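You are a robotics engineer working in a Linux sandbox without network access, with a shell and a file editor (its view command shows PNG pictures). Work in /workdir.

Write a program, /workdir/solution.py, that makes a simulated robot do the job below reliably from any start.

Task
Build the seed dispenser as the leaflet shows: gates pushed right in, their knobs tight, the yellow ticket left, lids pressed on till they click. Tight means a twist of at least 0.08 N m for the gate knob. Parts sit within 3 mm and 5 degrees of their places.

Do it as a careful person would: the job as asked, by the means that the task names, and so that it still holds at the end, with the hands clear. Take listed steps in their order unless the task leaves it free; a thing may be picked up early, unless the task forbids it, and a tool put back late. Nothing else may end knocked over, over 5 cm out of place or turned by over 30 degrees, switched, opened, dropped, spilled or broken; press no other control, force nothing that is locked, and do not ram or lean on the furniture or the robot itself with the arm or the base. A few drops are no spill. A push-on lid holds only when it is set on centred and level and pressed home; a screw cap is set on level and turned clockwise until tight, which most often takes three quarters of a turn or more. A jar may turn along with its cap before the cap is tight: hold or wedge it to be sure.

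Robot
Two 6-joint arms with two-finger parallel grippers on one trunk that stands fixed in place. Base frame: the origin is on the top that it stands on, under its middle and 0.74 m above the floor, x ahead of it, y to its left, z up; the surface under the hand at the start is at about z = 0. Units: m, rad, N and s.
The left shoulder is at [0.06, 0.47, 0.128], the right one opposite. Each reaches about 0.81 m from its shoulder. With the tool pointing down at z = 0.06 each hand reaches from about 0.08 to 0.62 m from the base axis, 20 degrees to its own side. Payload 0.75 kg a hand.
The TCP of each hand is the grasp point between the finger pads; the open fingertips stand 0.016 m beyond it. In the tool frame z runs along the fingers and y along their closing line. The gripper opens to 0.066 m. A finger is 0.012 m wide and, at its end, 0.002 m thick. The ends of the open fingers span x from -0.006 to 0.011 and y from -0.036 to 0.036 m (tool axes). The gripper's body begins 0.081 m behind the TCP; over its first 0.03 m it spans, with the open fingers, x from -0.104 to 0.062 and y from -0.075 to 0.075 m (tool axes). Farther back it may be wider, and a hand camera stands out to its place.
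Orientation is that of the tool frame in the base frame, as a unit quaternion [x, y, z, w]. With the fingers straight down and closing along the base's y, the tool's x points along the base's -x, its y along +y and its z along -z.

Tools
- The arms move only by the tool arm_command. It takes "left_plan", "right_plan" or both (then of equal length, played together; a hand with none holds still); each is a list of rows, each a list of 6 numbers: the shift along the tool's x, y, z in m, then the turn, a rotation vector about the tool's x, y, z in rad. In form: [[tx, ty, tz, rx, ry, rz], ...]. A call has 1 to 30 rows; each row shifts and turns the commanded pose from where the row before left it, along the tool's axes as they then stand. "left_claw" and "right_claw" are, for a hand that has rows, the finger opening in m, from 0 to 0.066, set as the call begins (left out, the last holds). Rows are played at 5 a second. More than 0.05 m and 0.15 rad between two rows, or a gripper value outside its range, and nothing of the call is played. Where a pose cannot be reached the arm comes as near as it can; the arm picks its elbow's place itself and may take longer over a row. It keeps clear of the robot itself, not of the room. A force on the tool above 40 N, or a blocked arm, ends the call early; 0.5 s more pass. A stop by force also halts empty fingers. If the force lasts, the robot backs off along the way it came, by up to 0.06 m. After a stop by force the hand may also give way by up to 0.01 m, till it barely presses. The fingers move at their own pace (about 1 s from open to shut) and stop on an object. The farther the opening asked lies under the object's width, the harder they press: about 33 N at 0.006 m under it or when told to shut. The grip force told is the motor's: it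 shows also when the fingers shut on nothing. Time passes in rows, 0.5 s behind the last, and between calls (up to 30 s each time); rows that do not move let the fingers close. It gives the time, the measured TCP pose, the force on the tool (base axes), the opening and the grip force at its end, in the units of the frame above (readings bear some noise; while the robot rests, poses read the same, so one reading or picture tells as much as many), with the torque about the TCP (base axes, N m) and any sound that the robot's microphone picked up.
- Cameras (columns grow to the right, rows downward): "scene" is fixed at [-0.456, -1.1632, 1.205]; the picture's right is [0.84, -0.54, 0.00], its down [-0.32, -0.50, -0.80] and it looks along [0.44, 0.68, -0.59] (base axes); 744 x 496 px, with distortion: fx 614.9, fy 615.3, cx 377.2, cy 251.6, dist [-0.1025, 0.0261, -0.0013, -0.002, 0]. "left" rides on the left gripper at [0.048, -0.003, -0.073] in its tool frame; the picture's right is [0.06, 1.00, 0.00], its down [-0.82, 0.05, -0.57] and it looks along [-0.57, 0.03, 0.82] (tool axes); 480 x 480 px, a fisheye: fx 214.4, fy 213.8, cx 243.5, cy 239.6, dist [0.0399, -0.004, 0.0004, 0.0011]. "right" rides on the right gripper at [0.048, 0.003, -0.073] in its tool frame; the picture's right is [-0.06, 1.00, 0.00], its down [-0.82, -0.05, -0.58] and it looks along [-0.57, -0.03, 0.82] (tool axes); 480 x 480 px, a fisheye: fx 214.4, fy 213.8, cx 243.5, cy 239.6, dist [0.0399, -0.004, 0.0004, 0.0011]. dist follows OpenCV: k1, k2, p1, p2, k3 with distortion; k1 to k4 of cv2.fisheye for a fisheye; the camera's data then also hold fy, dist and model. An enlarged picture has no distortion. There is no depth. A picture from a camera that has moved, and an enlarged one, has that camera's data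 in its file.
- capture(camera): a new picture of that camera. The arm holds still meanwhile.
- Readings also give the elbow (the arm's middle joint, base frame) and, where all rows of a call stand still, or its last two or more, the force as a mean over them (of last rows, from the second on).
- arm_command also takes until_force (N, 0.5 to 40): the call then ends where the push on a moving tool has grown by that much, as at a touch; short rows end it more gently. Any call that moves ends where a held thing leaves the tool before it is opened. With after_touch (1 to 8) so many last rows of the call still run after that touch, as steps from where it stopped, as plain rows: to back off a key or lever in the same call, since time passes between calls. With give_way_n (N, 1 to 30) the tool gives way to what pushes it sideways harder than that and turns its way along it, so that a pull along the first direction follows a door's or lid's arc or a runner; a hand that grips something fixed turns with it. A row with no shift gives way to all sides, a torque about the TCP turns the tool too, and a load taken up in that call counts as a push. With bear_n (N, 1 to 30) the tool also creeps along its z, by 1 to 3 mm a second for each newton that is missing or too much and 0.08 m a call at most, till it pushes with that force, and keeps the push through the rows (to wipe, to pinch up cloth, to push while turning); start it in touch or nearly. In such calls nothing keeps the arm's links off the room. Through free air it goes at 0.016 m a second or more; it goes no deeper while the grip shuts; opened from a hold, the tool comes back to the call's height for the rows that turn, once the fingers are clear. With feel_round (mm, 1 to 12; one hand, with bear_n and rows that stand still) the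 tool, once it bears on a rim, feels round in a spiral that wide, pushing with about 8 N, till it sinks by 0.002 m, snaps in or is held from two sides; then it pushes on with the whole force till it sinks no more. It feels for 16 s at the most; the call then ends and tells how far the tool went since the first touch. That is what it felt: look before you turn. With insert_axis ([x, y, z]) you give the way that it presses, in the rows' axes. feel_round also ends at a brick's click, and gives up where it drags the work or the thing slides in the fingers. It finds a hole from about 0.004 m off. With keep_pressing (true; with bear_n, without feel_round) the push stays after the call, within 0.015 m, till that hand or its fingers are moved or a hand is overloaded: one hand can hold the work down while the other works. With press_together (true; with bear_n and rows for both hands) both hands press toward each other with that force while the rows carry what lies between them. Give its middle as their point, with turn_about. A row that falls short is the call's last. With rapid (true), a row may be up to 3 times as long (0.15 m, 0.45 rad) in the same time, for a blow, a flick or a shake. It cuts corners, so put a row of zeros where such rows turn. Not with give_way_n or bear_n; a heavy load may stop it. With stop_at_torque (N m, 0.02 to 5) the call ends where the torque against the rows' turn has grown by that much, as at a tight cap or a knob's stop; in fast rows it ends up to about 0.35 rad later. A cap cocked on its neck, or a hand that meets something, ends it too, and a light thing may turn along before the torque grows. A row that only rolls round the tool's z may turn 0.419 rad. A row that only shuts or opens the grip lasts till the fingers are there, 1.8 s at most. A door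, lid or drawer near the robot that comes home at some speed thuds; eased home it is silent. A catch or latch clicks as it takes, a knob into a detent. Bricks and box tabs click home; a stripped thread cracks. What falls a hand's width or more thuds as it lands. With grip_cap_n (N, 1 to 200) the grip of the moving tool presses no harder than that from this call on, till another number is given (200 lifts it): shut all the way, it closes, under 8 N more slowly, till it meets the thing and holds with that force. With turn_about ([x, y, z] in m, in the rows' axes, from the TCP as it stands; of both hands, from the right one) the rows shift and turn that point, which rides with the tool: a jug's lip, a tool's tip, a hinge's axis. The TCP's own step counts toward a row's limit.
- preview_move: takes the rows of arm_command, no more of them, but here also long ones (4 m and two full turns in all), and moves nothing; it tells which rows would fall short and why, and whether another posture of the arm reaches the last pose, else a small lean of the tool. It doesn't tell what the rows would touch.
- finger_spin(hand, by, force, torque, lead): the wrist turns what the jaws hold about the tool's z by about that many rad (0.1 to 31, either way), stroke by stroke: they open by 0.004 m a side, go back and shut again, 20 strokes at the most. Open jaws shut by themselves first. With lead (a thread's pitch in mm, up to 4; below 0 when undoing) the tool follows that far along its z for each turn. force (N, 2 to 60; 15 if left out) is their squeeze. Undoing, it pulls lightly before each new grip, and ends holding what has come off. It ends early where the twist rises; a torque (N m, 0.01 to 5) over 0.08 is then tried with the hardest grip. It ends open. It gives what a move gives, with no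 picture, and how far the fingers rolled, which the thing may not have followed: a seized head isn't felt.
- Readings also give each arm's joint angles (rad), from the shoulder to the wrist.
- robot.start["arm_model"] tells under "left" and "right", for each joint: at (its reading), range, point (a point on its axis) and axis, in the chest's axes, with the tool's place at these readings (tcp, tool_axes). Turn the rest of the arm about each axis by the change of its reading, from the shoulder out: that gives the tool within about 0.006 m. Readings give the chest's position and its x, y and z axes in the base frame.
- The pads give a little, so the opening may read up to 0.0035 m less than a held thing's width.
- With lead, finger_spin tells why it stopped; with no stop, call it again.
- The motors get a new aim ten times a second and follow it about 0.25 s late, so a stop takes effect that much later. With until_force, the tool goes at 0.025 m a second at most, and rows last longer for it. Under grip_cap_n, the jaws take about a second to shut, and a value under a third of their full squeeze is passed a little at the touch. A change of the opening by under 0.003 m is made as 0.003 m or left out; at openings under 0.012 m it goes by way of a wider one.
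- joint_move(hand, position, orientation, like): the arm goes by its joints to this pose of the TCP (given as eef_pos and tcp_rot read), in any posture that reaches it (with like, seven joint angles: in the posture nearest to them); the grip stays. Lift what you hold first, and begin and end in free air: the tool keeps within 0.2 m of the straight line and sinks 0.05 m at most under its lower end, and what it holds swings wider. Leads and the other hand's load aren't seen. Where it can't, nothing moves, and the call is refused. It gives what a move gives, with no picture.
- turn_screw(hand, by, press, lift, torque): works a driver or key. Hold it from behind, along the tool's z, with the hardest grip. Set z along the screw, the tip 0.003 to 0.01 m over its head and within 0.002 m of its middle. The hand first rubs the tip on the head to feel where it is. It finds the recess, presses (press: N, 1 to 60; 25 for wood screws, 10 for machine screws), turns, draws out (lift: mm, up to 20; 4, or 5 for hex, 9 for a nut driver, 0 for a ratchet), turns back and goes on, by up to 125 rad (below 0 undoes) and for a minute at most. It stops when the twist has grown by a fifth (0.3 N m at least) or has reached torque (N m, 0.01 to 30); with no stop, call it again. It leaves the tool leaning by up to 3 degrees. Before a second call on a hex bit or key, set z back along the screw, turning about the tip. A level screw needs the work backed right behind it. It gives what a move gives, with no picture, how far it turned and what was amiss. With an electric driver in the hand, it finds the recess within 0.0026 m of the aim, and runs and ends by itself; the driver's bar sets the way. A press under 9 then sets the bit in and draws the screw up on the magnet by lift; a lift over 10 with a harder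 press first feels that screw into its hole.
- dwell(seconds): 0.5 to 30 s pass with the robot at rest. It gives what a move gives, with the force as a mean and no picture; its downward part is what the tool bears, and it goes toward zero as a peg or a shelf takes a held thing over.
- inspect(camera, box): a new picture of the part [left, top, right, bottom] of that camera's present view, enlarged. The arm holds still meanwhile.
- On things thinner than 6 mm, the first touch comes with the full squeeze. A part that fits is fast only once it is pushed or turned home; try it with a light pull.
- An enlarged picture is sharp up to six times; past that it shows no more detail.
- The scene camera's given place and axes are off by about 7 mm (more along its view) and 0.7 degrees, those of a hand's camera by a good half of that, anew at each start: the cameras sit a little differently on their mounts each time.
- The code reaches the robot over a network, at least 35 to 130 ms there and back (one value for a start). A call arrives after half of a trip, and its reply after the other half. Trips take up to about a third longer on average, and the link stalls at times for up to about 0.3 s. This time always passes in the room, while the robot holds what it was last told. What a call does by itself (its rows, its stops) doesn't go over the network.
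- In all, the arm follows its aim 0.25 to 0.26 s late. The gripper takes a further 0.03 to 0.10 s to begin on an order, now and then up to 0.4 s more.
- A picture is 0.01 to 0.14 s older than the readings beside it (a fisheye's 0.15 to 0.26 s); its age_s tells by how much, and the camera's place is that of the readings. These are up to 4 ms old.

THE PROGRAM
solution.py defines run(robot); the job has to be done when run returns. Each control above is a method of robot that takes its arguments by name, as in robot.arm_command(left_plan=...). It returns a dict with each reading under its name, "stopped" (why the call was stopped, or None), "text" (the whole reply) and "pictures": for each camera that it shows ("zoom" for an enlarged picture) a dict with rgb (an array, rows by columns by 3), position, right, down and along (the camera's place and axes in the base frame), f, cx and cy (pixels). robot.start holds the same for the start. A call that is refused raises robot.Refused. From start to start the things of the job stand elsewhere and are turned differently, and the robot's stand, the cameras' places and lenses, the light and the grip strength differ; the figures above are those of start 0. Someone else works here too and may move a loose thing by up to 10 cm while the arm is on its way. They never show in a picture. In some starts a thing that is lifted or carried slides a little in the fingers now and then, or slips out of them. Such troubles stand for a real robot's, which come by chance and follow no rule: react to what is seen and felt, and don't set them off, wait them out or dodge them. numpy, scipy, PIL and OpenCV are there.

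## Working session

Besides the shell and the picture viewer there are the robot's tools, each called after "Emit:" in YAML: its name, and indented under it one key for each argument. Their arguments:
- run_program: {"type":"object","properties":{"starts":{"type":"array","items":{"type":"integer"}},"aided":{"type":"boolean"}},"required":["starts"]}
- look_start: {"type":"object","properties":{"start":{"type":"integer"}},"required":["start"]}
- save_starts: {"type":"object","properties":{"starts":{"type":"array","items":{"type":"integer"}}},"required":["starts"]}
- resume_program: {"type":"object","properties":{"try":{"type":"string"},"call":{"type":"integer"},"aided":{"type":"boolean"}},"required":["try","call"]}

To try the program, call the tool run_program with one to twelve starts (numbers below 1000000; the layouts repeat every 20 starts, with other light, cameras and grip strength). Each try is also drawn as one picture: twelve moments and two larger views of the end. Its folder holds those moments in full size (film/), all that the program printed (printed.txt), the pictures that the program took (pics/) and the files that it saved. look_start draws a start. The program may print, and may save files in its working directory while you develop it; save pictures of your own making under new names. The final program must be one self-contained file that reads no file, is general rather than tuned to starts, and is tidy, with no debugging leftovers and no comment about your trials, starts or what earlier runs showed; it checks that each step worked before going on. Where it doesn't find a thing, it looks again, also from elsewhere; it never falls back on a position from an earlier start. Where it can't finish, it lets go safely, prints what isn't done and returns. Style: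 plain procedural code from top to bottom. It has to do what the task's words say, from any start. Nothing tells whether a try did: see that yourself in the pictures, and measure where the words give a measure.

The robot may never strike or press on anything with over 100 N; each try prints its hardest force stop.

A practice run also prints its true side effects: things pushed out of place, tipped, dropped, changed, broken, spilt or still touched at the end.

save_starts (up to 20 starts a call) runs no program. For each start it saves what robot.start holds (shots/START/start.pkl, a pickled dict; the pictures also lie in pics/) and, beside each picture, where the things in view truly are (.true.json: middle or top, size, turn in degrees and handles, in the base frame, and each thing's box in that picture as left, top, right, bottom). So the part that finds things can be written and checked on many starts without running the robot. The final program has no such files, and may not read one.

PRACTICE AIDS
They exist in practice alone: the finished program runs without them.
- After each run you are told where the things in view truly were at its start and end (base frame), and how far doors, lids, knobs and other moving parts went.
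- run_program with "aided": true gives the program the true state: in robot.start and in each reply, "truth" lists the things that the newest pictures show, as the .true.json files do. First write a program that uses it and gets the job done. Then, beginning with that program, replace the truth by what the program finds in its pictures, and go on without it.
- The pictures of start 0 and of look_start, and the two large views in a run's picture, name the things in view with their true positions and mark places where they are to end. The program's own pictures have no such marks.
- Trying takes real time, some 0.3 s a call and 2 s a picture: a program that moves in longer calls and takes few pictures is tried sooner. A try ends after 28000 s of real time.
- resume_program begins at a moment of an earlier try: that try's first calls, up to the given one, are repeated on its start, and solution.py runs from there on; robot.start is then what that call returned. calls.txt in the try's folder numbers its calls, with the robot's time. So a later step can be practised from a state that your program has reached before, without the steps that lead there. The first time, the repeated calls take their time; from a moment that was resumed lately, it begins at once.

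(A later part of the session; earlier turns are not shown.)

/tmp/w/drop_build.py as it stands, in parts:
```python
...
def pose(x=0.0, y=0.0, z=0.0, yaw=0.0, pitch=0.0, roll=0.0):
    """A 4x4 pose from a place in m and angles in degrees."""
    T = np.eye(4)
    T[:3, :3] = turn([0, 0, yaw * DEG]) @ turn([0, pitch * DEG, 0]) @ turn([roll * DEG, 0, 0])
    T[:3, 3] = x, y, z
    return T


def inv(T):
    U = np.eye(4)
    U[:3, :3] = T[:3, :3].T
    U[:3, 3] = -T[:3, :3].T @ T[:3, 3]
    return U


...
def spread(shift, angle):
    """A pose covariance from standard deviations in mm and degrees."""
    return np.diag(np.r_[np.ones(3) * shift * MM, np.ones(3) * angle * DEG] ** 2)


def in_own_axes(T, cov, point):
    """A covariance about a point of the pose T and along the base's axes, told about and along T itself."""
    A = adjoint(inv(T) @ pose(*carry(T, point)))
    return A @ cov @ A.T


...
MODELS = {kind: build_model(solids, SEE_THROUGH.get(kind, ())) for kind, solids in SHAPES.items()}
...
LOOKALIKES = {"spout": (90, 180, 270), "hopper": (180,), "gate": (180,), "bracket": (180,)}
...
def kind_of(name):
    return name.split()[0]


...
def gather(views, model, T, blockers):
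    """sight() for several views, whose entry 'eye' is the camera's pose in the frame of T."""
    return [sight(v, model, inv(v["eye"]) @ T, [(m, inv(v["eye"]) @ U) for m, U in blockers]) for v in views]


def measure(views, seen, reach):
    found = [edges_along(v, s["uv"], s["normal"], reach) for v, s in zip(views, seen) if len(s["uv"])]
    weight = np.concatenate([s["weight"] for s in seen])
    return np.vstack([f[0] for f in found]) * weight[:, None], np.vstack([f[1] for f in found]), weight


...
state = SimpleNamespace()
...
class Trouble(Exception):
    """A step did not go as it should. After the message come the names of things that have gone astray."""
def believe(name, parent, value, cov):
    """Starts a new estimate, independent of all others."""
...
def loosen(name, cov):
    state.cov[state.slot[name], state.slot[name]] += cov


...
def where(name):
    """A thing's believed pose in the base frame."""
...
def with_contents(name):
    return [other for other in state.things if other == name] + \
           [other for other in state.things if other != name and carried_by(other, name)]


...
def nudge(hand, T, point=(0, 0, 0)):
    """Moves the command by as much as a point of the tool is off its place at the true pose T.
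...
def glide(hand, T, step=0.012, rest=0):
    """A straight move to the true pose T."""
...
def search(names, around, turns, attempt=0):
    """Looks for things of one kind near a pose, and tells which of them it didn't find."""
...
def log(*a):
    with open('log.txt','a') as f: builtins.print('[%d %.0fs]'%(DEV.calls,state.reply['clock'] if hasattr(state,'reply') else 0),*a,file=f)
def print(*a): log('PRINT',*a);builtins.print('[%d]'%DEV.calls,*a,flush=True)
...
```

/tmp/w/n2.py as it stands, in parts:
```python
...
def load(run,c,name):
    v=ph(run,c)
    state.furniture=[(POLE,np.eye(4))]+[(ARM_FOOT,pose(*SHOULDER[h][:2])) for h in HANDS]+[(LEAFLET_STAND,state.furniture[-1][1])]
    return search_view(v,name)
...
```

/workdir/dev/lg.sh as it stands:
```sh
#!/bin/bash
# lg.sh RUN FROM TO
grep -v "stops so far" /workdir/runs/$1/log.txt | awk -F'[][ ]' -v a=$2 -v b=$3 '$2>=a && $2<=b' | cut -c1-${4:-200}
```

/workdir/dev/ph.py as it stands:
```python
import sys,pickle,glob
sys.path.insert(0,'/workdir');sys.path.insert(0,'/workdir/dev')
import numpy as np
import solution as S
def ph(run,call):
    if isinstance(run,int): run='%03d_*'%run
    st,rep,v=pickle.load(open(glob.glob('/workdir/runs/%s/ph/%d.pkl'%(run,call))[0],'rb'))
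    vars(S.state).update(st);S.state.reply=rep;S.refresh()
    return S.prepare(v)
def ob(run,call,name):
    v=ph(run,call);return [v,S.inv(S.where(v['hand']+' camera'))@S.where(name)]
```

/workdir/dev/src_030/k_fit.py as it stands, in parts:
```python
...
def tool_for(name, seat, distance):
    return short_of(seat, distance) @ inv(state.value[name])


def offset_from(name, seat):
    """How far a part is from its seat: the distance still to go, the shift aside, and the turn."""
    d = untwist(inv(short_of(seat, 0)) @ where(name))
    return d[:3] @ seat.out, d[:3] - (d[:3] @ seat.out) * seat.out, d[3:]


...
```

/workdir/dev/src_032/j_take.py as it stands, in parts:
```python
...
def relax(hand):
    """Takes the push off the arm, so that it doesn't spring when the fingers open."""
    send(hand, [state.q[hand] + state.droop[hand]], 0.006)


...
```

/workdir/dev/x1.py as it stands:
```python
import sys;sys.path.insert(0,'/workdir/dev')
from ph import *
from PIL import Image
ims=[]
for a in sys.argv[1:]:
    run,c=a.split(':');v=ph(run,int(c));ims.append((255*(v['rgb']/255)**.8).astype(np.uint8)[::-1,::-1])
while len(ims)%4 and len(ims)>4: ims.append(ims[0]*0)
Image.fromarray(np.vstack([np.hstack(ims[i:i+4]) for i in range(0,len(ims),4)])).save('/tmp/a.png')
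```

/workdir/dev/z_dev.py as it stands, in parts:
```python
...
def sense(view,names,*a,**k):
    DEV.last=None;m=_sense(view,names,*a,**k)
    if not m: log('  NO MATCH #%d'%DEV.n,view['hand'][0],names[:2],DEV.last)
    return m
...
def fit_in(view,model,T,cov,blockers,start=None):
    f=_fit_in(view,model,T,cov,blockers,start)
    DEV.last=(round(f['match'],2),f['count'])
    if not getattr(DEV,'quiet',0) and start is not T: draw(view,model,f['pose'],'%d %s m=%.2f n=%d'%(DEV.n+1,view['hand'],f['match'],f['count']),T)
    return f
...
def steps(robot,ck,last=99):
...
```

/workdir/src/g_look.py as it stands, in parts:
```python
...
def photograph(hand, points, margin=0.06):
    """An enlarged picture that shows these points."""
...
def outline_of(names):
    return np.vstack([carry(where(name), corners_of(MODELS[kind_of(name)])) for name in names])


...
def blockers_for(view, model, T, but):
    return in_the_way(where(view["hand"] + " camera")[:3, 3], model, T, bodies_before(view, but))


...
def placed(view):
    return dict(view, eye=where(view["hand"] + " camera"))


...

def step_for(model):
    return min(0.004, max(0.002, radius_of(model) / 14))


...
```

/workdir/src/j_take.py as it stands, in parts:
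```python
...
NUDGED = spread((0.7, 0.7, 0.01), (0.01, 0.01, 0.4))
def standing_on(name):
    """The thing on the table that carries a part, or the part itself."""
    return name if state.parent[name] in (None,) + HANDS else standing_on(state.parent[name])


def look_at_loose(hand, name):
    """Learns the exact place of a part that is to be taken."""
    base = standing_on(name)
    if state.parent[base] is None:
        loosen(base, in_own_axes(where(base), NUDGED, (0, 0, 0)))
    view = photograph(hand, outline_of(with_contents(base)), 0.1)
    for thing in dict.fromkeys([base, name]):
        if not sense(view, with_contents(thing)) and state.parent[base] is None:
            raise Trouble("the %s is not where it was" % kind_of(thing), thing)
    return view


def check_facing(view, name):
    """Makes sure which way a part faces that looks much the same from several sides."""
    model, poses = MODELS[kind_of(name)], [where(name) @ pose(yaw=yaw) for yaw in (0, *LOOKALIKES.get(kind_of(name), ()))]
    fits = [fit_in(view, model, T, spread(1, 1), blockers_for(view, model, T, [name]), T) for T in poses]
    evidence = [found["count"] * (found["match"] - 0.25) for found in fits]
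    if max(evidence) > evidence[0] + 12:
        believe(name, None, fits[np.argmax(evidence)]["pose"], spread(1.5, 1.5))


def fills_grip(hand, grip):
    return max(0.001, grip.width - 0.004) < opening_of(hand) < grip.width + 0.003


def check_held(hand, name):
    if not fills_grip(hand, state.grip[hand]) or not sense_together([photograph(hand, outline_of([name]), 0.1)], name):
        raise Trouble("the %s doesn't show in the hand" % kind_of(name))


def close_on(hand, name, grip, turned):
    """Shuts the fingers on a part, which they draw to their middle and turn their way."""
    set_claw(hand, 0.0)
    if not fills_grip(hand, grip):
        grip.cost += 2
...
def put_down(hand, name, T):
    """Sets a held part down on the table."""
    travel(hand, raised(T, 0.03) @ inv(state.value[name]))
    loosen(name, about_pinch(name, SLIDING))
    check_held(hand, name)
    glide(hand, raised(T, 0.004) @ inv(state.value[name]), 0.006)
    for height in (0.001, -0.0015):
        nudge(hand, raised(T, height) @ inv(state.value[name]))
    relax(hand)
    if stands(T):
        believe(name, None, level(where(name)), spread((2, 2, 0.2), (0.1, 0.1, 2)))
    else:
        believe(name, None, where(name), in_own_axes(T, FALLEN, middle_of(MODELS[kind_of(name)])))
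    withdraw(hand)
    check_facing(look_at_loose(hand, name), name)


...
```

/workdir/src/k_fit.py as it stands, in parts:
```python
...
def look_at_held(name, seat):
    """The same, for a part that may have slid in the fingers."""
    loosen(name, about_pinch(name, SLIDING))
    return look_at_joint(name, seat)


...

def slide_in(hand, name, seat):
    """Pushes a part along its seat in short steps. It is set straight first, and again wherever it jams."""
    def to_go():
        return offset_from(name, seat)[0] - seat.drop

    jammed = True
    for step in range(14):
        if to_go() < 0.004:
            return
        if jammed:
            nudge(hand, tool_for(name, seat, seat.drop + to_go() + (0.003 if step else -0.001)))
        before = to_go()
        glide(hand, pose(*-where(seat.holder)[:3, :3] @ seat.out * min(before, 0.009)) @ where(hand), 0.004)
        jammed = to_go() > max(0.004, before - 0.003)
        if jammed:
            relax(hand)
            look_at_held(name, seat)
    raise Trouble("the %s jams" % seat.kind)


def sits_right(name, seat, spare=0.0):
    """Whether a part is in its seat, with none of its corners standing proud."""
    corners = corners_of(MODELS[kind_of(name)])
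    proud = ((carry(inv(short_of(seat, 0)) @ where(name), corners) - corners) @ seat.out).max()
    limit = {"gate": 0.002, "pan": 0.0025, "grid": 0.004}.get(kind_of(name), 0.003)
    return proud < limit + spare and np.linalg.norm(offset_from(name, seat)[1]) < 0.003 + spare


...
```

```bash
cd /workdir; dev/lg.sh 037_start1 497 606 170 | grep -v "accept" | cut -c1-175 | awk 'NR<14 || NR%2==0' | head -75; sed -n 1,30p src/c_kin.py; ls runs/037_start1/ph | sed 's/.pkl//' | sort -n | awk '$1>495 && $1<610' | tr '\n' ' '
```

```text
[497 720s]   LOOK spout 1 True go 0.1 aside [0.1 0.2 0. ] turn [-0.1  0.1 -0.2]
[497 720s]   SITS spout 1 True () proud 0.2 go 0.1 aside [0.1 0.2 0. ] turn [-0.1  0.1 -0.2]
[497 720s] CHECKPOINT done spout 1 call 497 real 1349 cpu 126
[497 720s] STEP gate -1
[497 720s]   PLAN gate 1 0.4 left grip [-36.   0.  12.] yaw 0 tilt 10 True cpu 126
[497 720s]   PLAN gate 2 0.5 left grip [-36.   0.  12.] yaw 0 tilt 10 True cpu 126
[498 727s] GRASP left gate 1 grip [-36.   0.  12.] yaw 0 tilt 10 [275. 140.  -0.   0.   0. -15.]
[507 738s]   opening 14.9 grip 33.2
[509 740s]   in hand [ 0.4  0.1 -0.5  0.3 -0.2  0.5]
[509 740s] CHECKPOINT holding gate 1 call 509 real 1372 cpu 127
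[510 742s]     mv go 77.1 aside [0.  0.1 0.2] turn [-0.2  0.5  0.2] F [-2.4, 5.0, -1.4] M [-0.08, -0.03, -0.02] e [ 0.6 -0.7 -0.8 -0.5  0.3  0.4] op 14.9
[513 750s]   LOOK gate 1 True go 76.4 aside [ 0.  -1.   0.3] turn [-0.1  0.3  0. ]
[514 752s]     mv go 74.2 aside [ 0.  -0.2  2.4] turn [ 0.2  0.1 -0.1] F [-3.6, 5.9, -2.9] M [-0.14, 0.02, -0.01] e [ 0.4 -0.9 -0.5 -0.7  0.   0.3] op 14.9
[515 753s]     mv go 68.9 aside [ 0.   0.4 -1.5] turn [0.7 0.3 0.1] F [-2.3, 5.9, -1.2] M [-0.13, 0.01, -0.02] e [ 0.4 -0.9 -0.5 -0.6 -0.1  0.1] op 14.9
[518 755s]     mv go 65.9 aside [0.  0.4 0.6] turn [0.8 0.1 0.1] F [-2.4, 3.6, -2.8] M [-0.03, 0.06, 0.02] e [ 0.2 -1.  -0.8 -0.4 -0.  -0.1] op 14.9
[520 757s]     mv go 59.9 aside [ 0.  -1.3  0. ] turn [ 0.6  0.1 -0. ] F [1.0, -2.3, -0.5] M [0.06, 0.02, 0.04] e [ 0.2 -2.2 -0.  -0.3 -0.3 -0.1] op 14.9
[522 758s]     mv go 55.1 aside [0.  1.7 3.7] turn [0.4 0.1 0. ] F [1.4, -4.0, -2.0] M [0.03, -0.02, 0.02] e [ 0.4 -2.6  0.  -0.2 -0.4  0.2] op 14.9
[524 760s]     mv go 54.8 aside [ 0.  -0.4  0.1] turn [-0.5 -0.1 -0.2] F [3.0, -6.8, 0.6] M [0.13, -0.01, 0.06] e [ 0.4 -2.4  0.3 -0.3 -0.1  0.4] op 14.9
[526 761s]     mv go 52.6 aside [ 0.   0.  -3.8] turn [-0.1 -0.  -0.6] F [-3.5, 4.0, 4.0] M [-0.06, -0.26, 0.02] e [-0.1 -0.3 -0.5 -0.3  0.2  0.1] op 14.9
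[528 763s]     mv go 46.5 aside [ 0.  -0.6 -3.8] turn [ 0.6  0.8 -0.4] F [-6.0, 6.1, -0.9] M [-0.15, -0.05, 0.01] e [-0.3 -0.8 -0.5 -0.8 -0.1  0.3] op 14.9
[528 763s] ENTER gate 1 True go 46.5 aside [ 0.  -0.6 -3.8] turn [ 0.6  0.8 -0.4]
[531 764s]   LOOK gate 1 True go 45.6 aside [ 0.  -0.2 -1.8] turn [ 0.6 -2.5  0. ]
[532 766s]     mv go 44.2 aside [ 0.  -0.6 -1.4] turn [ 0.6 -1.3 -0.1] F [-4.9, 5.1, 1.6] M [-0.16, -0.31, -0.05] e [-0.3 -0.7 -0.3  0.1  0.2 -0.1] op 14.9
[534 768s]     mv go 41.9 aside [ 0.  -2.3 -1.9] turn [ 0.7 -0.7  0.1] F [-3.7, 3.7, -0.7] M [-0.14, 0.04, -0.07] e [ 0.1 -1.1 -0.1 -0.6 -0.1  0.5] op 14.9
[537 770s]     mv go 41.3 aside [ 0.  -0.8 -1. ] turn [ 0.6 -1.5  0.7] F [2.0, -4.4, 1.5] M [-0.12, -0.25, -0.03] e [-0.  -2.3  0.5  0.2  0.  -0.3] op 14.9
[539 772s]     mv go 41.3 aside [ 0.  -1.9 -2.4] turn [ 1.3 -0.6  0.4] F [-3.1, 4.4, 1.0] M [-0.09, 0.05, 0.0] e [-0.  -1.1 -0.  -0.5 -0.3  0.4] op 14.9
[542 774s]     mv go 40.5 aside [ 0.   0.2 -1.1] turn [ 0.6 -1.2  0.3] F [3.6, -7.0, 3.3] M [0.14, -0.1, 0.01] e [ 0.1 -2.2  0.3 -0.1 -0.1  0.3] op 14.9
[544 776s]     mv go 40.4 aside [ 0.  -2.3 -2.2] turn [ 1.  -0.8  0.6] F [-3.6, 4.4, 1.2] M [-0.16, 0.0, 0.01] e [-0.  -1.1 -0.1 -0.5 -0.1  0.3] op 14.9
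[547 778s]     mv go 38.5 aside [ 0.  -0.6 -0.7] turn [ 0.6 -1.4  0.9] F [3.0, -6.7, 3.5] M [0.1, -0.16, 0.02] e [ 0.1 -2.5  0.8  0.  -0.2 -0.3] op 14.9
[549 780s]     mv go 38.8 aside [ 0.  -2.5 -2.5] turn [ 1.1 -0.4  0.7] F [-3.7, 3.1, -0.3] M [-0.09, 0.06, 0.0] e [-0.  -1.2  0.1 -0.5 -0.4  0.4] op 14.9
[552 782s]     mv go 38.2 aside [ 0.   0.2 -0.9] turn [ 0.5 -1.4  0.9] F [3.6, -6.3, 3.3] M [0.23, -0.1, 0.03] e [ 0.1 -2.1  0.4 -0.1 -0.  -0.2] op 14.9
[554 784s]     mv go 38.1 aside [ 0.  -1.7 -1.9] turn [ 1.  -0.6  0.6] F [-3.5, 4.2, -0.2] M [-0.15, 0.05, -0.03] e [ 0.  -1.2  0.  -0.5 -0.3  0.3] op 14.9
[557 786s]     mv go 37.3 aside [ 0.  -0.  -0.3] turn [ 0.4 -1.3  0.6] F [1.2, -3.5, 3.6] M [0.04, -0.33, 0.07] e [ 0.1 -2.1  0.5 -0.2 -0.1 -0.1] op 14.9
[559 788s]     mv go 37.3 aside [ 0.  -2.  -1.7] turn [ 0.9 -0.6  0.6] F [-3.6, 3.8, 1.0] M [-0.14, -0.02, 0.02] e [-0.  -1.1 -0.1 -0.5 -0.1  0.3] op 14.9
[562 790s]     mv go 35.9 aside [ 0.   0.1 -0.5] turn [ 0.5 -1.5  0.7] F [3.1, -5.8, 2.7] M [0.04, -0.18, 0.04] e [ 0.1 -2.2  0.4  0.1  0.1 -0.1] op 14.9
[564 792s]     mv go 35.6 aside [ 0.  -1.7 -1.8] turn [ 1.2 -0.6  0.8] F [-5.1, 4.8, 1.3] M [-0.22, -0.03, 0.02] e [-0.  -1.1 -0.1 -0.5 -0.1  0.2] op 14.9
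[567 794s]     mv go 35.5 aside [ 0.   0.6 -0.2] turn [ 0.5 -1.2  0.6] F [5.0, -7.7, 4.0] M [0.19, -0.13, -0.04] e [ 0.1 -2.   0.2 -0.1  0.1 -0.1] op 14.9
[569 796s]     mv go 34.5 aside [ 0.  -0.8 -1.1] turn [ 1.1 -0.7  0.6] F [-3.0, 0.7, 3.0] M [-0.15, -0.04, 0.03] e [ 0.  -1.  -0.3 -0.5  0.1  0.3] op 14.9
[572 798s]     mv go 34.4 aside [ 0.  -0.6 -0.4] turn [ 0.5 -1.   0.5] F [3.1, -3.9, 3.0] M [-0.1, -0.22, 0.04] e [ 0.1 -2.4  0.6 -0.1 -0.   0. ] op 14.9
[574 800s]     mv go 33.4 aside [ 0.  -1.2 -1.6] turn [ 1.2 -0.2  0.6] F [-5.5, 5.4, 1.1] M [-0.21, -0.04, 0.04] e [ 0.  -1.2 -0.  -0.6 -0.2  0.3] op 14.9
[577 802s]     mv go 32.9 aside [ 0.  -0.3 -0.5] turn [ 0.6 -1.   0.6] F [4.0, -6.6, 3.2] M [0.07, -0.09, 0.01] e [ 0.1 -2.4  0.8 -0.1 -0.5 -0. ] op 14.9
[579 804s]     mv go 32.6 aside [ 0.  -1.8 -1.5] turn [ 1.2 -0.3  0.5] F [-5.6, 7.0, 0.9] M [-0.33, -0.03, 0.02] e [-0.  -1.3  0.2 -0.5 -0.4  0.3] op 14.9
[582 806s]     mv go 32.2 aside [ 0.  -0.3 -0.7] turn [ 0.4 -1.1  0.6] F [3.9, -6.1, 5.2] M [0.04, -0.16, 0.01] e [ 0.1 -2.3  0.8 -0.1 -0.4  0. ] op 14.9
[584 808s]     mv go 31.5 aside [ 0.  -1.1 -1.7] turn [ 1.1 -0.   0.6] F [-6.9, 6.7, -1.1] M [-0.22, 0.04, 0.03] e [ 0.  -1.1 -0.2 -0.6 -0.   0.3] op 14.9
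[587 810s]     mv go 30.8 aside [ 0.   0.1 -0.3] turn [ 0.7 -1.3  0.5] F [3.9, -6.6, 3.3] M [0.08, -0.09, 0.01] e [ 0.  -2.4  0.5  0.2 -0.2  0. ] op 14.9
[589 812s]     mv go 30.3 aside [ 0.  -1.1 -1.1] turn [ 1.2 -0.5  0.5] F [-3.4, 2.7, 3.1] M [-0.17, -0.1, 0.04] e [-0.  -1.2 -0.  -0.5 -0.1  0.2] op 14.9
[592 814s]     mv go 30.4 aside [ 0.   0.3 -0.5] turn [ 0.6 -1.1  0.5] F [5.7, -7.4, 4.3] M [0.08, -0.05, 0.02] e [ 0.1 -2.3  0.5  0.  -0.2  0. ] op 14.9
[594 816s]     mv go 29.6 aside [ 0.  -0.6 -0.9] turn [ 1.3 -0.5  0.5] F [-3.5, 3.7, 1.6] M [-0.24, -0.18, 0.07] e [-0.  -1.3  0.  -0.5 -0.2  0.2] op 14.9
[597 818s]     mv go 29.4 aside [ 0.   0.6 -0.7] turn [ 0.9 -0.9  0.5] F [4.6, -8.5, 3.8] M [0.07, -0.1, -0.03] e [ 0.1 -2.4  0.8 -0.  -0.6 -0.1] op 14.9
[599 820s]     mv go 29.2 aside [ 0.  -1.1 -1.6] turn [ 1.4 -0.2  0.3] F [-5.2, 5.7, 0.0] M [-0.19, -0.02, 0.04] e [ 0.  -1.1 -0.3 -0.5  0.1  0.3] op 14.9
[601 820s] PRINT Trouble: the gate jams.
[601 820s] CHECKPOINT trouble call 601 real 1613 cpu 147
[603 823s]     mv go 28.9 aside [ 0.  -0.9 -0.2] turn [ 1.2 -1.7  0.3] F [-4.6, 6.0, -1.7] M [-0.19, -0.03, 0.03] e [ 0.  -1.1 -0.3 -0.5  0.1  0.4] op 14.9
[606 827s] ENTER gate 1 True go 28.7 aside [ 0.  -0.9 -0.1] turn [ 1.2 -1.8  0.4]
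# ---------------------------------------------------------------- the arms' kinematics

HANDS = ("left", "right")
SHOULDER = {"left": np.array([0.06, 0.47, 0.128]), "right": np.array([0.06, -0.47, 0.128])}
MIRROR = {"left": np.array([-1, 1, 1, -1, 1, -1]), "right": np.ones(6)}
UPPER_ARM, FOREARM, WRIST = np.array([0.05955, 0, 0.3]), 0.3, 0.1997
LINKS = np.array([[0, 0, 0], [0, 0, 0], UPPER_ARM, [0, 0, FOREARM], [0, 0, 0], [0, 0, 0]])
AXES = np.eye(3)[[2, 1, 1, 2, 1, 2]]
LOWEST = np.array([-2.95, -1.75, 0.45, -2.95, -1.75, -2.95])
HIGHEST = np.array([2.95, 1.17, 2.9, 2.95, 2.14, 2.95])


def arm_frames(hand, q):
    """The tool's pose at the joint angles q, and the place and axis of each joint."""
    R, at = np.eye(3), SHOULDER[hand]
    places, axes = [], []
    for link, axis, sign, angle in zip(LINKS, AXES, MIRROR[hand], q):
        at = at + R @ link
        places.append(at)
        axes.append(R @ axis * sign)
        R = R @ turn(axis * sign * angle)
    T = np.eye(4)
    T[:3, :3], T[:3, 3] = R, at + WRIST * R[:, 2]
    return T, np.array(places), np.array(axes)


def tool_at(hand, q):
    return arm_frames(hand, q)[0]


496 497 500 502 509 512 513 516 517 530 531 535 536 540 541 545 546 550 551 555 556 560 561 565 566 570 571 575 576 580 581 585 586 590 591 595 596 600 601 609 
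```

```bash
cd /workdir; python dev/x1.py 037_start1:516 037_start1:517 037_start1:530 037_start1:531 037_start1:545 037_start1:546 037_start1:600 037_start1:601
```

```text
(no output)
```

View /tmp/a.png

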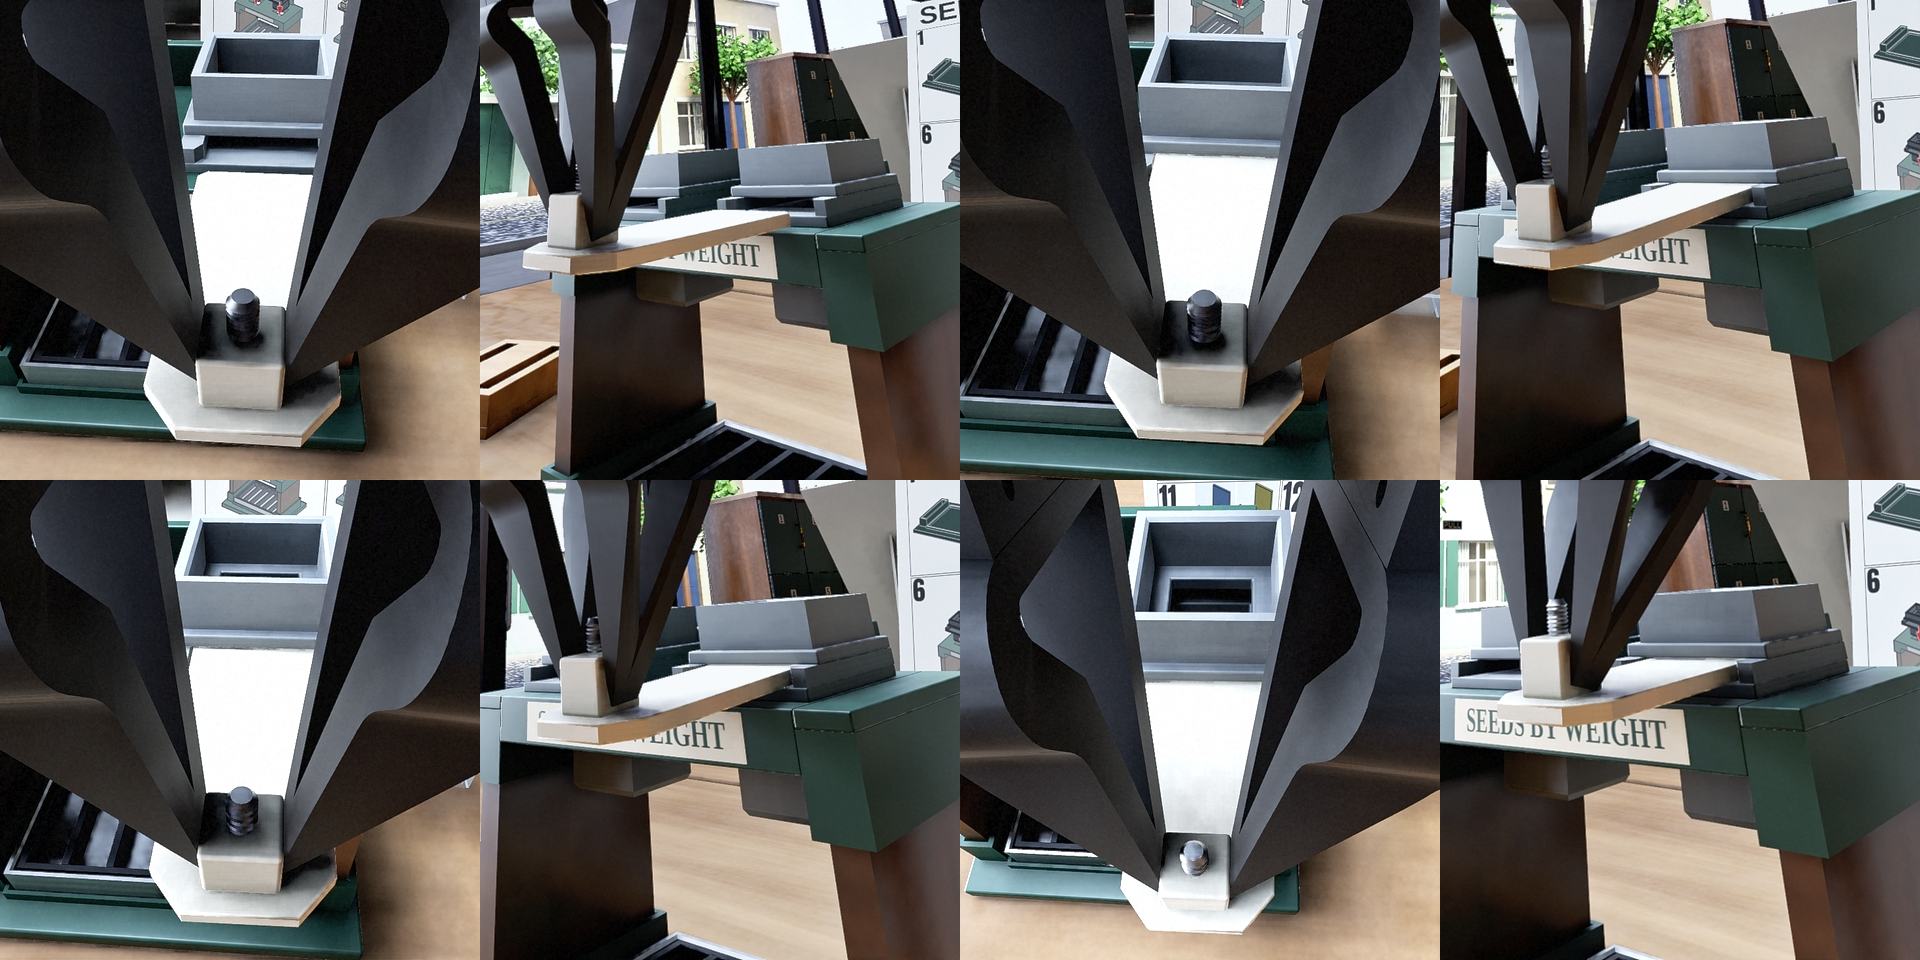

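```bash
cd /workdir; dev/lg.sh 037_start1 531 552 190 | grep -v "accept.*\(foot\|spout\)"; python - <<'E'
import pickle,numpy as np
np.set_printoptions(precision=2,suppress=True,linewidth=200)
M=pickle.load(open('/workdir/runs/037_start1/moves.pkl','rb'))
pa=None
for c,h,q0,q,aim,F,Mo in M:
    if h=='left':
        if 531<=c<=548: print(c,'dq',np.degrees(q-q0),'daim',np.degrees(aim-pa),'q',q)
        pa=aim
E
```

```text
[531 764s]   accept #345 l gate 1 m=0.45 n=174 d [ 0.8  0.1 -0.2 -0.6 -0.6  0. ] sd [1.  0.3 1.3 0.3 1.2 0.3]
[531 764s]   accept #346 r gate 1 m=0.58 n=218 d [-0.   0.2  2.9  0.6 -3.4  0.2] sd [0.4 0.3 0.5 0.3 0.5 0.3]
[531 764s]   LOOK gate 1 True go 45.6 aside [ 0.  -0.2 -1.8] turn [ 0.6 -2.5  0. ]
[531 764s] ENTER gate 1 True go 45.6 aside [ 0.  -0.2 -1.8] turn [ 0.6 -2.5  0. ]
[532 766s]     mv go 44.2 aside [ 0.  -0.6 -1.4] turn [ 0.6 -1.3 -0.1] F [-4.9, 5.1, 1.6] M [-0.16, -0.31, -0.05] e [-0.3 -0.7 -0.3  0.1  0.2 -0.1] op 14.9
[533 767s]     mv go 42.3 aside [ 0.  -2.6 -2. ] turn [ 0.5 -0.9  0.1] F [-7.9, 6.5, 4.8] M [-0.14, -0.35, 0.11] e [-1.  -0.2 -0.6 -0.3  0.1 -0.8] op 14.9
[534 768s]     mv go 41.9 aside [ 0.  -2.3 -1.9] turn [ 0.7 -0.7  0.1] F [-3.7, 3.7, -0.7] M [-0.14, 0.04, -0.07] e [ 0.1 -1.1 -0.1 -0.6 -0.1  0.5] op 14.9
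[536 768s]   accept #351 l gate 1 m=0.52 n=154 d [ 0.3  0.2 -0.   0.2 -0.7  0.5] sd [1.  0.3 1.3 0.4 1.2 0.4]
[536 768s]   accept #352 r gate 1 m=0.56 n=202 d [-0.1 -0.1  1.1  0.2 -0.9 -0.3] sd [0.3 0.3 0.5 0.3 0.5 0.3]
[536 768s]   LOOK gate 1 True go 41.7 aside [ 0.  -1.9 -1. ] turn [ 0.9 -2.2  0.2]
[537 770s]     mv go 41.3 aside [ 0.  -0.8 -1. ] turn [ 0.6 -1.5  0.7] F [2.0, -4.4, 1.5] M [-0.12, -0.25, -0.03] e [-0.  -2.3  0.5  0.2  0.  -0.3] op 14.9
[538 771s]     mv go 41.1 aside [ 0.  -2.3 -2.7] turn [ 1.  -0.7  0.4] F [-7.7, 6.9, 6.1] M [-0.22, -0.31, 0.17] e [-0.8 -0.4  0.2 -0.3 -0.6 -0.6] op 14.9
[539 772s]     mv go 41.3 aside [ 0.  -1.9 -2.4] turn [ 1.3 -0.6  0.4] F [-3.1, 4.4, 1.0] M [-0.09, 0.05, 0.0] e [-0.  -1.1 -0.  -0.5 -0.3  0.4] op 14.9
[541 772s]   accept #357 l gate 1 m=0.51 n=153 d [ 0.5  0.1  0.3 -0.1 -1.1  0.4] sd [1.  0.3 1.3 0.4 1.2 0.4]
[541 772s]   accept #358 r gate 1 m=0.53 n=204 d [-0.2 -0.   1.1  0.1 -0.9 -0.3] sd [0.3 0.3 0.5 0.3 0.5 0.2]
[541 772s]   LOOK gate 1 True go 40.8 aside [ 0.  -1.5 -1.2] turn [ 1.3 -2.3  0.5]
[542 774s]     mv go 40.5 aside [ 0.   0.2 -1.1] turn [ 0.6 -1.2  0.3] F [3.6, -7.0, 3.3] M [0.14, -0.1, 0.01] e [ 0.1 -2.2  0.3 -0.1 -0.1  0.3] op 14.9
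[543 775s]     mv go 40.2 aside [ 0.  -2.3 -2.3] turn [ 0.9 -0.9  0.5] F [-8.5, 7.8, 5.9] M [-0.19, -0.31, 0.2] e [-0.8 -0.3 -0.1 -0.3 -0.3 -0.8] op 14.9
[544 776s]     mv go 40.4 aside [ 0.  -2.3 -2.2] turn [ 1.  -0.8  0.6] F [-3.6, 4.4, 1.2] M [-0.16, 0.0, 0.01] e [-0.  -1.1 -0.1 -0.5 -0.1  0.3] op 14.9
[546 776s]   accept #363 l gate 1 m=0.50 n=152 d [ 0.4  0.1  0.   0.  -0.7  0.4] sd [1.  0.3 1.3 0.4 1.2 0.4]
[546 776s]   accept #364 r gate 1 m=0.53 n=202 d [-0.1 -0.1  0.9  0.  -0.9 -0.3] sd [0.3 0.3 0.5 0.3 0.5 0.3]
[546 776s]   LOOK gate 1 True go 39.9 aside [ 0.  -2.3 -1.1] turn [ 1.1 -2.2  0.6]
[547 778s]     mv go 38.5 aside [ 0.  -0.6 -0.7] turn [ 0.6 -1.4  0.9] F [3.0, -6.7, 3.5] M [0.1, -0.16, 0.02] e [ 0.1 -2.5  0.8  0.  -0.2 -0.3] op 14.9
[548 779s]     mv go 38.7 aside [ 0.  -2.5 -2.7] turn [ 0.8 -0.6  0.6] F [-8.1, 7.7, 8.2] M [-0.14, -0.3, 0.13] e [-0.7 -0.2  0.1 -0.5 -0.3 -0.8] op 14.9
[549 780s]     mv go 38.8 aside [ 0.  -2.5 -2.5] turn [ 1.1 -0.4  0.7] F [-3.7, 3.1, -0.3] M [-0.09, 0.06, 0.0] e [-0.  -1.2  0.1 -0.5 -0.4  0.4] op 14.9
[551 780s]   accept #369 l gate 1 m=0.50 n=151 d [ 0.5  0.1  0.5  0.  -1.4  0.4] sd [1.  0.3 1.3 0.4 1.2 0.4]
[551 780s]   accept #370 r gate 1 m=0.53 n=201 d [-0.2  0.   1.   0.  -1.  -0.3] sd [0.3 0.3 0.6 0.3 0.5 0.3]
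[551 780s]   LOOK gate 1 True go 38.3 aside [ 0.  -2.  -1.1] turn [ 1.2 -2.5  0.7]
[552 782s]     mv go 38.2 aside [ 0.   0.2 -0.9] turn [ 0.5 -1.4  0.9] F [3.6, -6.3, 3.3] M [0.23, -0.1, 0.03] e [ 0.1 -2.1  0.4 -0.1 -0.  -0.2] op 14.9
532 dq [-0.61  0.63 -1.35  1.12  1.13 -0.92] daim [-0.88  0.93 -1.33  1.65  1.22 -1.18] q [ 1.07  0.44  1.21 -0.15  1.45  1.17]
533 dq [-0.3   0.75 -1.18  0.46  0.56 -0.29] daim [-0.95  1.2  -1.48  0.05  0.44 -1.02] q [ 1.06  0.46  1.19 -0.14  1.46  1.17]
534 dq [-0.06  0.17 -0.32  0.02  0.37 -0.11] daim [ 0.97 -0.68  0.16 -0.24  0.17  1.23] q [ 1.06  0.46  1.18 -0.14  1.47  1.16]
537 dq [-0.44 -0.1   0.01  0.79  0.09  0.  ] daim [-0.52 -1.37  0.65  1.54  0.2  -0.78] q [ 1.06  0.46  1.18 -0.13  1.47  1.16]
538 dq [-0.18  0.96 -1.38  0.54  1.15 -0.69] daim [-0.94  2.91 -1.71  0.04  0.5  -1.  ] q [ 1.05  0.47  1.16 -0.12  1.49  1.15]
539 dq [ 0.    0.2  -0.41  0.    0.54  0.  ] daim [ 0.78 -0.53 -0.63 -0.23  0.91  0.98] q [ 1.05  0.48  1.15 -0.12  1.5   1.15]
542 dq [-0.71 -0.41  0.44  1.31 -0.19 -0.92] daim [-0.6  -1.46  0.82  1.72 -0.01 -1.  ] q [ 1.04  0.47  1.16 -0.09  1.5   1.14]
543 dq [ 0.03  0.91 -1.31  0.18  0.81  0.11] daim [-0.92  2.78 -1.8   0.03  0.57 -0.97] q [ 1.04  0.49  1.14 -0.09  1.51  1.14]
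544 dq [ 0.02  0.18 -0.33  0.01  0.34  0.11] daim [ 0.84 -0.63 -0.3  -0.25  0.6   1.17] q [ 1.04  0.49  1.13 -0.09  1.52  1.14]
547 dq [-0.69 -0.22  0.14  1.03 -0.03 -0.52] daim [-0.59 -1.59  1.06  1.59 -0.2  -1.05] q [ 1.03  0.48  1.13 -0.07  1.52  1.13]
548 dq [-0.12  0.86 -1.14  0.57  0.83 -0.4 ] daim [-0.91  3.12 -1.88  0.02  0.78 -0.95] q [ 1.03  0.5   1.11 -0.06  1.53  1.12]
```

```bash
cd /workdir; cat > /tmp/w/j1.py <<'E'
import re,glob,sys,collections
C=collections.defaultdict(list)
for d in sorted(sum((glob.glob('/workdir/runs/%s*'%r) for r in sys.argv[1:]),[])):
    cur=None;n=0;ent=False
    try: L=open(d+'/log.txt')
    except Exception: continue
    for l in L:
        if ' STEP ' in l or 'PRINT END' in l:
            if cur and ent: C[cur].append((n,d.split('/')[-1][:3]+'/'+d.split('start')[-1]+':'+c0))
            cur=' '.join(l.split()[-2:]) if 'gate' in l else l.split()[-2];n=0;ent=False;done=False
        m=re.search(r'^\[(\d+).*ENTER .* True',l)
        if m and not ent: ent=True;c0=m[1];n=-1
        if 'SITS' in l: done=True
        if ent and not done and ' LOOK ' in l: n+=1
for k,v in C.items():
    print(k,sorted(collections.Counter(max(0,n-1) for n,_ in v).items()),[b for a,b in v if a>3][:8])
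E
python /tmp/w/j1.py 034 035 036 037
```

```text
panel [(0, 81), (1, 1)] []
bracket [(0, 41)] []
spout [(0, 75), (1, 2)] []
hopper [(0, 51), (1, 1)] []
pan [(0, 30)] []
grid [(0, 30)] []
gate -1 [(0, 31), (1, 1), (2, 1), (4, 1), (5, 2), (8, 1), (9, 1), (11, 1), (13, 2), (15, 1), (16, 1)] ['035/70:429', '035/71:400', '037/1:528', '037/1:606', '037/1:711', '037/1:929', '037/1:1007', '037/9:625']
gate 1 [(0, 27), (4, 1), (5, 1)] ['036/78:482', '036/78:529']
knob [(0, 63)] []
pane [(0, 36)] []
ticket [(0, 42), (2, 1)] []
lid [(0, 47)] []
```

```bash
cd /workdir; cp -r src dev/src_037; python - <<'E'
import re
p='/workdir/src/k_fit.py';s=open(p).read()
old=s[s.index('def slide_in'):s.index('def sits_right')]
new='''def slide_in(hand, name, seat):
    """Pushes a part along its seat in short steps. Where it sticks it is steered on, and where it jams it is set straight anew."""
    def to_go():
        return offset_from(name, seat)[0] - seat.drop

    jammed = True
    for step in range(14):
        if to_go() < 0.004:
            return
        if jammed:
            nudge(hand, tool_for(name, seat, seat.drop + to_go() + (0.002 if step else -0.001)))
        enough = max(0.004, to_go() - 0.003)
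        glide(hand, pose(*-where(seat.holder)[:3, :3] @ seat.out * min(to_go(), 0.009)) @ where(hand), 0.004)
        for push in range(3):
            if to_go() > enough:
                nudge(hand, tool_for(name, seat, seat.drop + to_go() - 0.002))
        jammed = to_go() > enough
        if jammed:
            relax(hand)
            look_at_held(name, seat)
    raise Trouble("the %s jams" % seat.kind)


'''
open(p,'w').write(s.replace(old,new))

p='/workdir/src/j_take.py';s=open(p).read()
old=s[s.index('def look_at_loose'):s.index('def fills_grip')]
new='''def check_facing(view, name):
    """Makes sure which way a part faces that looks much the same from several sides."""
    poses = [where(name) @ pose(yaw=yaw) for yaw in (0, *LOOKALIKES[kind_of(name)])] if kind_of(name) in LOOKALIKES else []
    supports = [support_for(view, name, T) for T in poses]
    if poses and max(supports) > supports[0] + 10:
        believe(name, state.parent[name], inv(where(state.parent[name])) @ poses[np.argmax(supports)], spread(1.5, 1.5))
        raise Trouble("the %s faces another way" % kind_of(name))


def look_at_loose(hand, name):
    """Learns the exact place of a part that is to be taken."""
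    base = standing_on(name)
    if state.parent[base] is None:
        loosen(base, in_own_axes(where(base), NUDGED, (0, 0, 0)))
    view = photograph(hand, outline_of(with_contents(base)), 0.1)
    for thing in dict.fromkeys([base, name]):
        if not sense(view, with_contents(thing)) and state.parent[base] is None:
            raise Trouble("the %s is not where it was" % kind_of(thing), thing)
    check_facing(view, name)


'''
s=s.replace(old,new).replace("    check_facing(look_at_loose(hand, name), name)\n","    look_at_loose(hand, name)\n")
open(p,'w').write(s)

p='/workdir/src/g_look.py';s=open(p).read()
s=s.replace('''def step_for(model):''','''def support_for(view, name, T):
    """How much of a picture speaks for a part's lying near T. Creases that fall together in it count once."""
    model = MODELS[kind_of(name)]
    blockers = blockers_for(view, model, T, [name])
    seen = gather([placed(view)], model, fit_in(view, model, T, spread(1, 1), blockers, T)["pose"], blockers)[0]
    if not len(seen["uv"]):
        return 0.0
    strength, offset, weight = measure([view], [seen], 6)
    spacing = max(3, 0.002 * view["f"] / np.linalg.norm((placed(view)["eye"] - T)[:3, 3]))
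    crowd = (np.linalg.norm(seen["uv"][:, None] - seen["uv"], axis=2) < spacing).sum(1)
    return 2 * ((strength * np.exp(-0.5 * offset ** 2)).max(1) - 0.3 * weight) @ (seen["plain"] / crowd)


def step_for(model):''')
open(p,'w').write(s)
E
sed -i "s/^wrap('check_facing'.*$/wrap('support_for',None,lambda r,v,n,T:log('  support',n,'%.0f'%r))/" dev/z_dev.py
ls runs/037_start1/ck | tr '\n' ' '; dev/go.sh 037_start1 509 9
```

```text
1002.pkl 1033.pkl 111.pkl 1125.pkl 1130.pkl 1135.pkl 1140.pkl 1145.pkl 1150.pkl 1155.pkl 1160.pkl 1164.pkl 1168.pkl 1172.pkl 124.pkl 154.pkl 168.pkl 198.pkl 213.pkl 249.pkl 262.pkl 291.pkl 309.pkl 322.pkl 338.pkl 369.pkl 384.pkl 386.pkl 400.pkl 413.pkl 429.pkl 467.pkl 497.pkl 509.pkl 601.pkl 629.pkl 65.pkl 706.pkl 737.pkl 80.pkl 848.pkl 879.pkl 884.pkl 898.pkl 910.pkl 
```

Emit:
resume_program:
  try: "037_start1"
  call: 509

```text
start 1: the program ran to its end; ended at 855 s after 95 calls; force stops 0; side effects: none; picture: runs/038_start1/film.png
truly, at the start (base frame, m): dispenser foot middle [0.421, 0.105, 0.018], turned -88.0 degrees; bin bracket middle [0.247, 0.308, 0.024], turned -114.0 degrees; spill pan middle [0.415, 0.282, 0.009], turned 0.0 degrees; spill grid middle [0.6, 0.226, 0.007], turned -109.0 degrees; side panel middle [0.451, 0.434, 0.062], turned -67.0 degrees; spout housing middle [0.361, -0.05, 0.032], turned -80.0 degrees; slide gate middle [0.273, 0.138, 0.014], turned -105.0 degrees; seed hopper middle [0.489, -0.049, 0.058], turned -91.0 degrees; hopper pane middle [0.449, -0.253, 0.037], turned -86.0 degrees; chia price ticket middle [0.37, -0.258, 0.029], turned -86.0 degrees; side panel middle [0.469, 0.39, 0.062], turned -67.0 degrees; spout housing middle [0.367, -0.147, 0.032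], turned -98.0 degrees; slide gate middle [0.268, 0.064, 0.014], turned -90.0 degrees; seed hopper middle [0.469, -0.141, 0.058], turned -96.0 degrees; hopper pane middle [0.489, -0.25, 0.037], turned -86.0 degrees; flax price ticket middle [0.41, -0.256, 0.029], turned -86.0 degrees
truly, at the end (base frame, m): dispenser foot middle [0.421, 0.105, 0.018], turned -88.0 degrees; bin bracket middle [0.421, 0.105, 0.123], turned -88.0 degrees; spill pan middle [0.421, 0.104, 0.021], turned 92.0 degrees; spill grid middle [0.422, 0.104, 0.023], turned -88.0 degrees; side panel middle [0.424, 0.021, 0.068], turned -88.0 degrees; spout housing middle [0.415, 0.15, 0.125], turned -87.0 degrees; slide gate middle [0.396, 0.058, 0.147], turned -88.0 degrees; seed hopper middle [0.489, -0.049, 0.058], turned -91.0 degrees; hopper pane middle [0.449, -0.253, 0.037], turned -86.0 degrees; chia price ticket middle [0.37, -0.258, 0.029], turned -86.0 degrees; side panel middle [0.418, 0.189, 0.068], turned -88.0 degrees; spout housing middle [0.418, 0.059, 0.125], turned -88.0 degrees; slide gate middle [0.393, 0.148, 0.147], turned -86.0 degrees; seed hopper middle [0.469, -0.141, 0.058], turned -96.0 degrees; hopper pane middle [0.489, -0.25, 0.037], turned -86.0 degrees; flax price ticket middle [0.41, -0.256, 0.029], turned -86.0 degrees
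[604] 9 of 9 parts are mounted.
[604] END mounted 9 real 1054 cpu 18
```

```bash
cd /workdir; grep "mv go\|LOOK\|SITS\|STEP\|support" runs/038_start1/log.txt | awk '/go [0-4]?[0-9]\./ || /support/ || /STEP/' | cut -c1-150
```

```text
[509 740s] STEP panel -1
[509 740s] STEP panel 1
[509 740s] STEP pan 0
[509 740s] STEP grid 0
[509 740s] STEP bracket 0
[509 740s] STEP spout -1
[509 740s] STEP spout 1
[509 740s] STEP gate -1
[527 763s]     mv go 49.3 aside [ 0.   0.4 -4.5] turn [ 0.  -0.1 -0.4] F [-3.5, 3.9, 3.9] M [-0.09, -0.31, 0.02] e [-0.2 -0.4 -0.3 -0.2  0.  -0. ] op 
[528 764s]     mv go 47.9 aside [ 0.  -0.9 -4.6] turn [ 0.3  0.3 -0.3] F [-4.6, 6.0, 0.9] M [-0.18, -0.18, 0.03] e [-0.6 -0.6 -0.7 -0.4  0.3 -0.4] op 
[529 764s]     mv go 46.6 aside [ 0.   0.3 -3.8] turn [ 0.7  0.7 -0.7] F [-5.7, 6.1, -3.1] M [-0.09, 0.04, -0.01] e [-0.7 -0.9 -0.9 -0.7  0.1  0.1] op
[530 765s]     mv go 46.6 aside [ 0.   0.3 -3.8] turn [ 0.7  0.8 -0.5] F [-2.1, 1.9, -0.4] M [0.04, 0.07, 0.01] e [-0.  -1.  -0.3 -0.5 -0.1  0.1] op 1
[532 765s]   LOOK gate 1 True go 46.1 aside [ 0.   0.4 -1.7] turn [ 0.6 -2.5 -0.2]
[533 768s]     mv go 44.3 aside [ 0.  -0.6 -1.3] turn [ 0.5 -1.3  0.1] F [-4.7, 5.2, 1.6] M [-0.15, -0.29, 0.02] e [-0.2 -0.7 -0.2  0.  -0.  -0.3] op 
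[534 769s]     mv go 42.3 aside [ 0.  -2.8 -2.1] turn [ 0.5 -1.   0.2] F [-7.9, 7.4, 4.8] M [-0.13, -0.27, 0.16] e [-0.9 -0.2 -0.6 -0.3 -0.  -1.1] op 
[535 770s]     mv go 36.2 aside [ 0.   1.3 -1.4] turn [ 0.6 -0.1 -0.8] F [-0.9, -2.3, -0.3] M [-0.04, -0.01, -0.01] e [-0.3 -2.2  0.1 -0.5 -0.4  0.4] 
[536 771s]     mv go 32.5 aside [ 0.  -1.6 -1.4] turn [ 0.1  0.  -0.4] F [-8.1, 5.7, 4.4] M [-0.11, -0.23, 0.11] e [-0.9 -0.1 -0.5 -0.8  0.1 -0.6] op 
[537 772s]     mv go 29.2 aside [ 0.  -2.8 -1.4] turn [ 0.4  0.3 -0.3] F [-10.8, 8.3, 7.0] M [-0.17, -0.13, 0.18] e [-1.6 -0.1 -0.5 -0.8 -0.5 -1.3] op
[538 773s]     mv go 16.0 aside [ 0.  -2.2 -1.3] turn [ 0.3  0.1 -0.7] F [-9.0, 5.4, 5.5] M [-0.14, -0.06, 0.07] e [-1.1 -0.2 -0.2 -0.8 -0.3 -0.4] op 
[539 774s]     mv go 4.0 aside [ 0.  -1.3 -0.9] turn [ 0.1 -0.1 -0.6] F [-6.6, 5.2, 4.4] M [-0.21, -0.05, 0.05] e [-0.8 -0.2 -0.3 -0.7  0.  -0.2] op 1
[540 775s]     mv go 0.3 aside [ 0.  -0.7 -0.7] turn [ 0.2 -0.  -0.7] F [-7.0, 3.8, 4.9] M [-0.22, 0.0, -0.06] e [-1.  -0.3 -0.2 -0.7 -0.1  0. ] op 14
[541 776s]     mv go 0.2 aside [ 0.  -0.8 -0.6] turn [ 0.2  0.1 -0.7] F [-7.0, 4.0, 5.0] M [-0.15, -0.04, -0.05] e [-1.1 -0.4 -0.2 -0.7 -0.1  0.3] op 
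[542 777s]     mv go 0.2 aside [ 0.  -0.9 -0.7] turn [ 0.3  0.3 -0.5] F [-2.0, 0.6, 1.8] M [0.05, 0.24, 0.01] e [ 0.  -1.2 -0.  -0.6 -0.4  0.3] op 14.
[549 782s] STEP gate 1
[552 793s]   support gate 2 84
[552 793s]   support gate 2 46
[554 795s]   support gate 2 70
[554 795s]   support gate 2 34
[582 828s]     mv go 47.5 aside [ 0.   1.3 -4.8] turn [ 0.4  0.4 -0.6] F [-3.5, 3.5, -0.4] M [-0.11, -0.1, -0.06] e [ 0.1 -0.6 -0.7 -0.3  0.3  0.4] op
[583 828s]     mv go 45.9 aside [ 0.   0.4 -3.7] turn [ 1.   0.9 -0.1] F [-4.2, 4.9, -2.2] M [-0.1, 0.02, 0.01] e [-0.1 -1.  -0.4 -0.6 -0.4  0.1] op 1
[584 829s]     mv go 45.7 aside [ 0.   0.1 -3.8] turn [1.  0.9 0.1] F [-3.5, 3.5, 1.2] M [-0.15, -0.15, 0.04] e [ 0.  -0.8 -0.3 -0.4 -0.  -0.1] op 14.
[586 829s]   LOOK gate 2 True go 45.0 aside [ 0.   0.2 -1.7] turn [ 0.8 -2.3  0.2]
[587 831s]     mv go 43.6 aside [ 0.   0.3 -1.1] turn [ 0.5 -0.8 -0.2] F [-3.8, 2.2, 0.5] M [-0.16, -0.27, -0.04] e [ 0.  -0.4 -0.5 -0.2  0.1  0.2] op
[588 832s]     mv go 36.1 aside [ 0.  -0.8 -1.3] turn [ 0.3 -0.7  0.1] F [-4.8, 4.9, 2.5] M [-0.17, -0.29, -0.01] e [-0.2 -0.3 -0.5 -0.3  0.2 -0.3] op
[589 833s]     mv go 32.3 aside [ 0.  -2.3 -1.5] turn [ 0.3 -0.3  0.4] F [-11.2, 7.7, 6.5] M [-0.1, -0.26, 0.18] e [-0.7 -0.2 -0.6 -0.6 -0.2 -1.1] op 
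[590 835s]     mv go 22.2 aside [ 0.  -2.6 -1.4] turn [ 0.3 -0.2  0.3] F [-7.2, 6.0, 5.8] M [-0.26, -0.11, 0.07] e [-0.6 -0.3 -0.3 -0.7 -0.3 -0.8] op 
[591 836s]     mv go 12.4 aside [ 0.  -2.4 -1.3] turn [ 0.5 -0.3  0.2] F [-7.0, 4.9, 5.3] M [-0.22, -0.1, 0.08] e [-0.6 -0.4 -0.2 -0.5 -0.4 -0.6] op 1
[592 837s]     mv go 2.2 aside [ 0.  -2.5 -0.8] turn [ 0.4 -0.5  0.2] F [-8.2, 5.6, 6.6] M [-0.19, -0.06, 0.08] e [-0.5 -0.3 -0.1 -0.5 -0.3 -0.6] op 1
[593 838s]     mv go 0.4 aside [ 0.  -1.5 -0.8] turn [ 0.4 -0.4 -0.2] F [-7.4, 4.4, 4.5] M [-0.17, -0.07, 0.01] e [-0.8 -0.4 -0.1 -0.3 -0.2 -0.6] op 1
[594 838s]     mv go 0.0 aside [ 0.  -1.5 -0.8] turn [ 0.5  0.2 -0.3] F [-8.6, 4.4, 5.0] M [-0.17, -0.16, 0.05] e [-0.9 -0.7  0.3 -0.5 -0.6 -0.5] op 1
```

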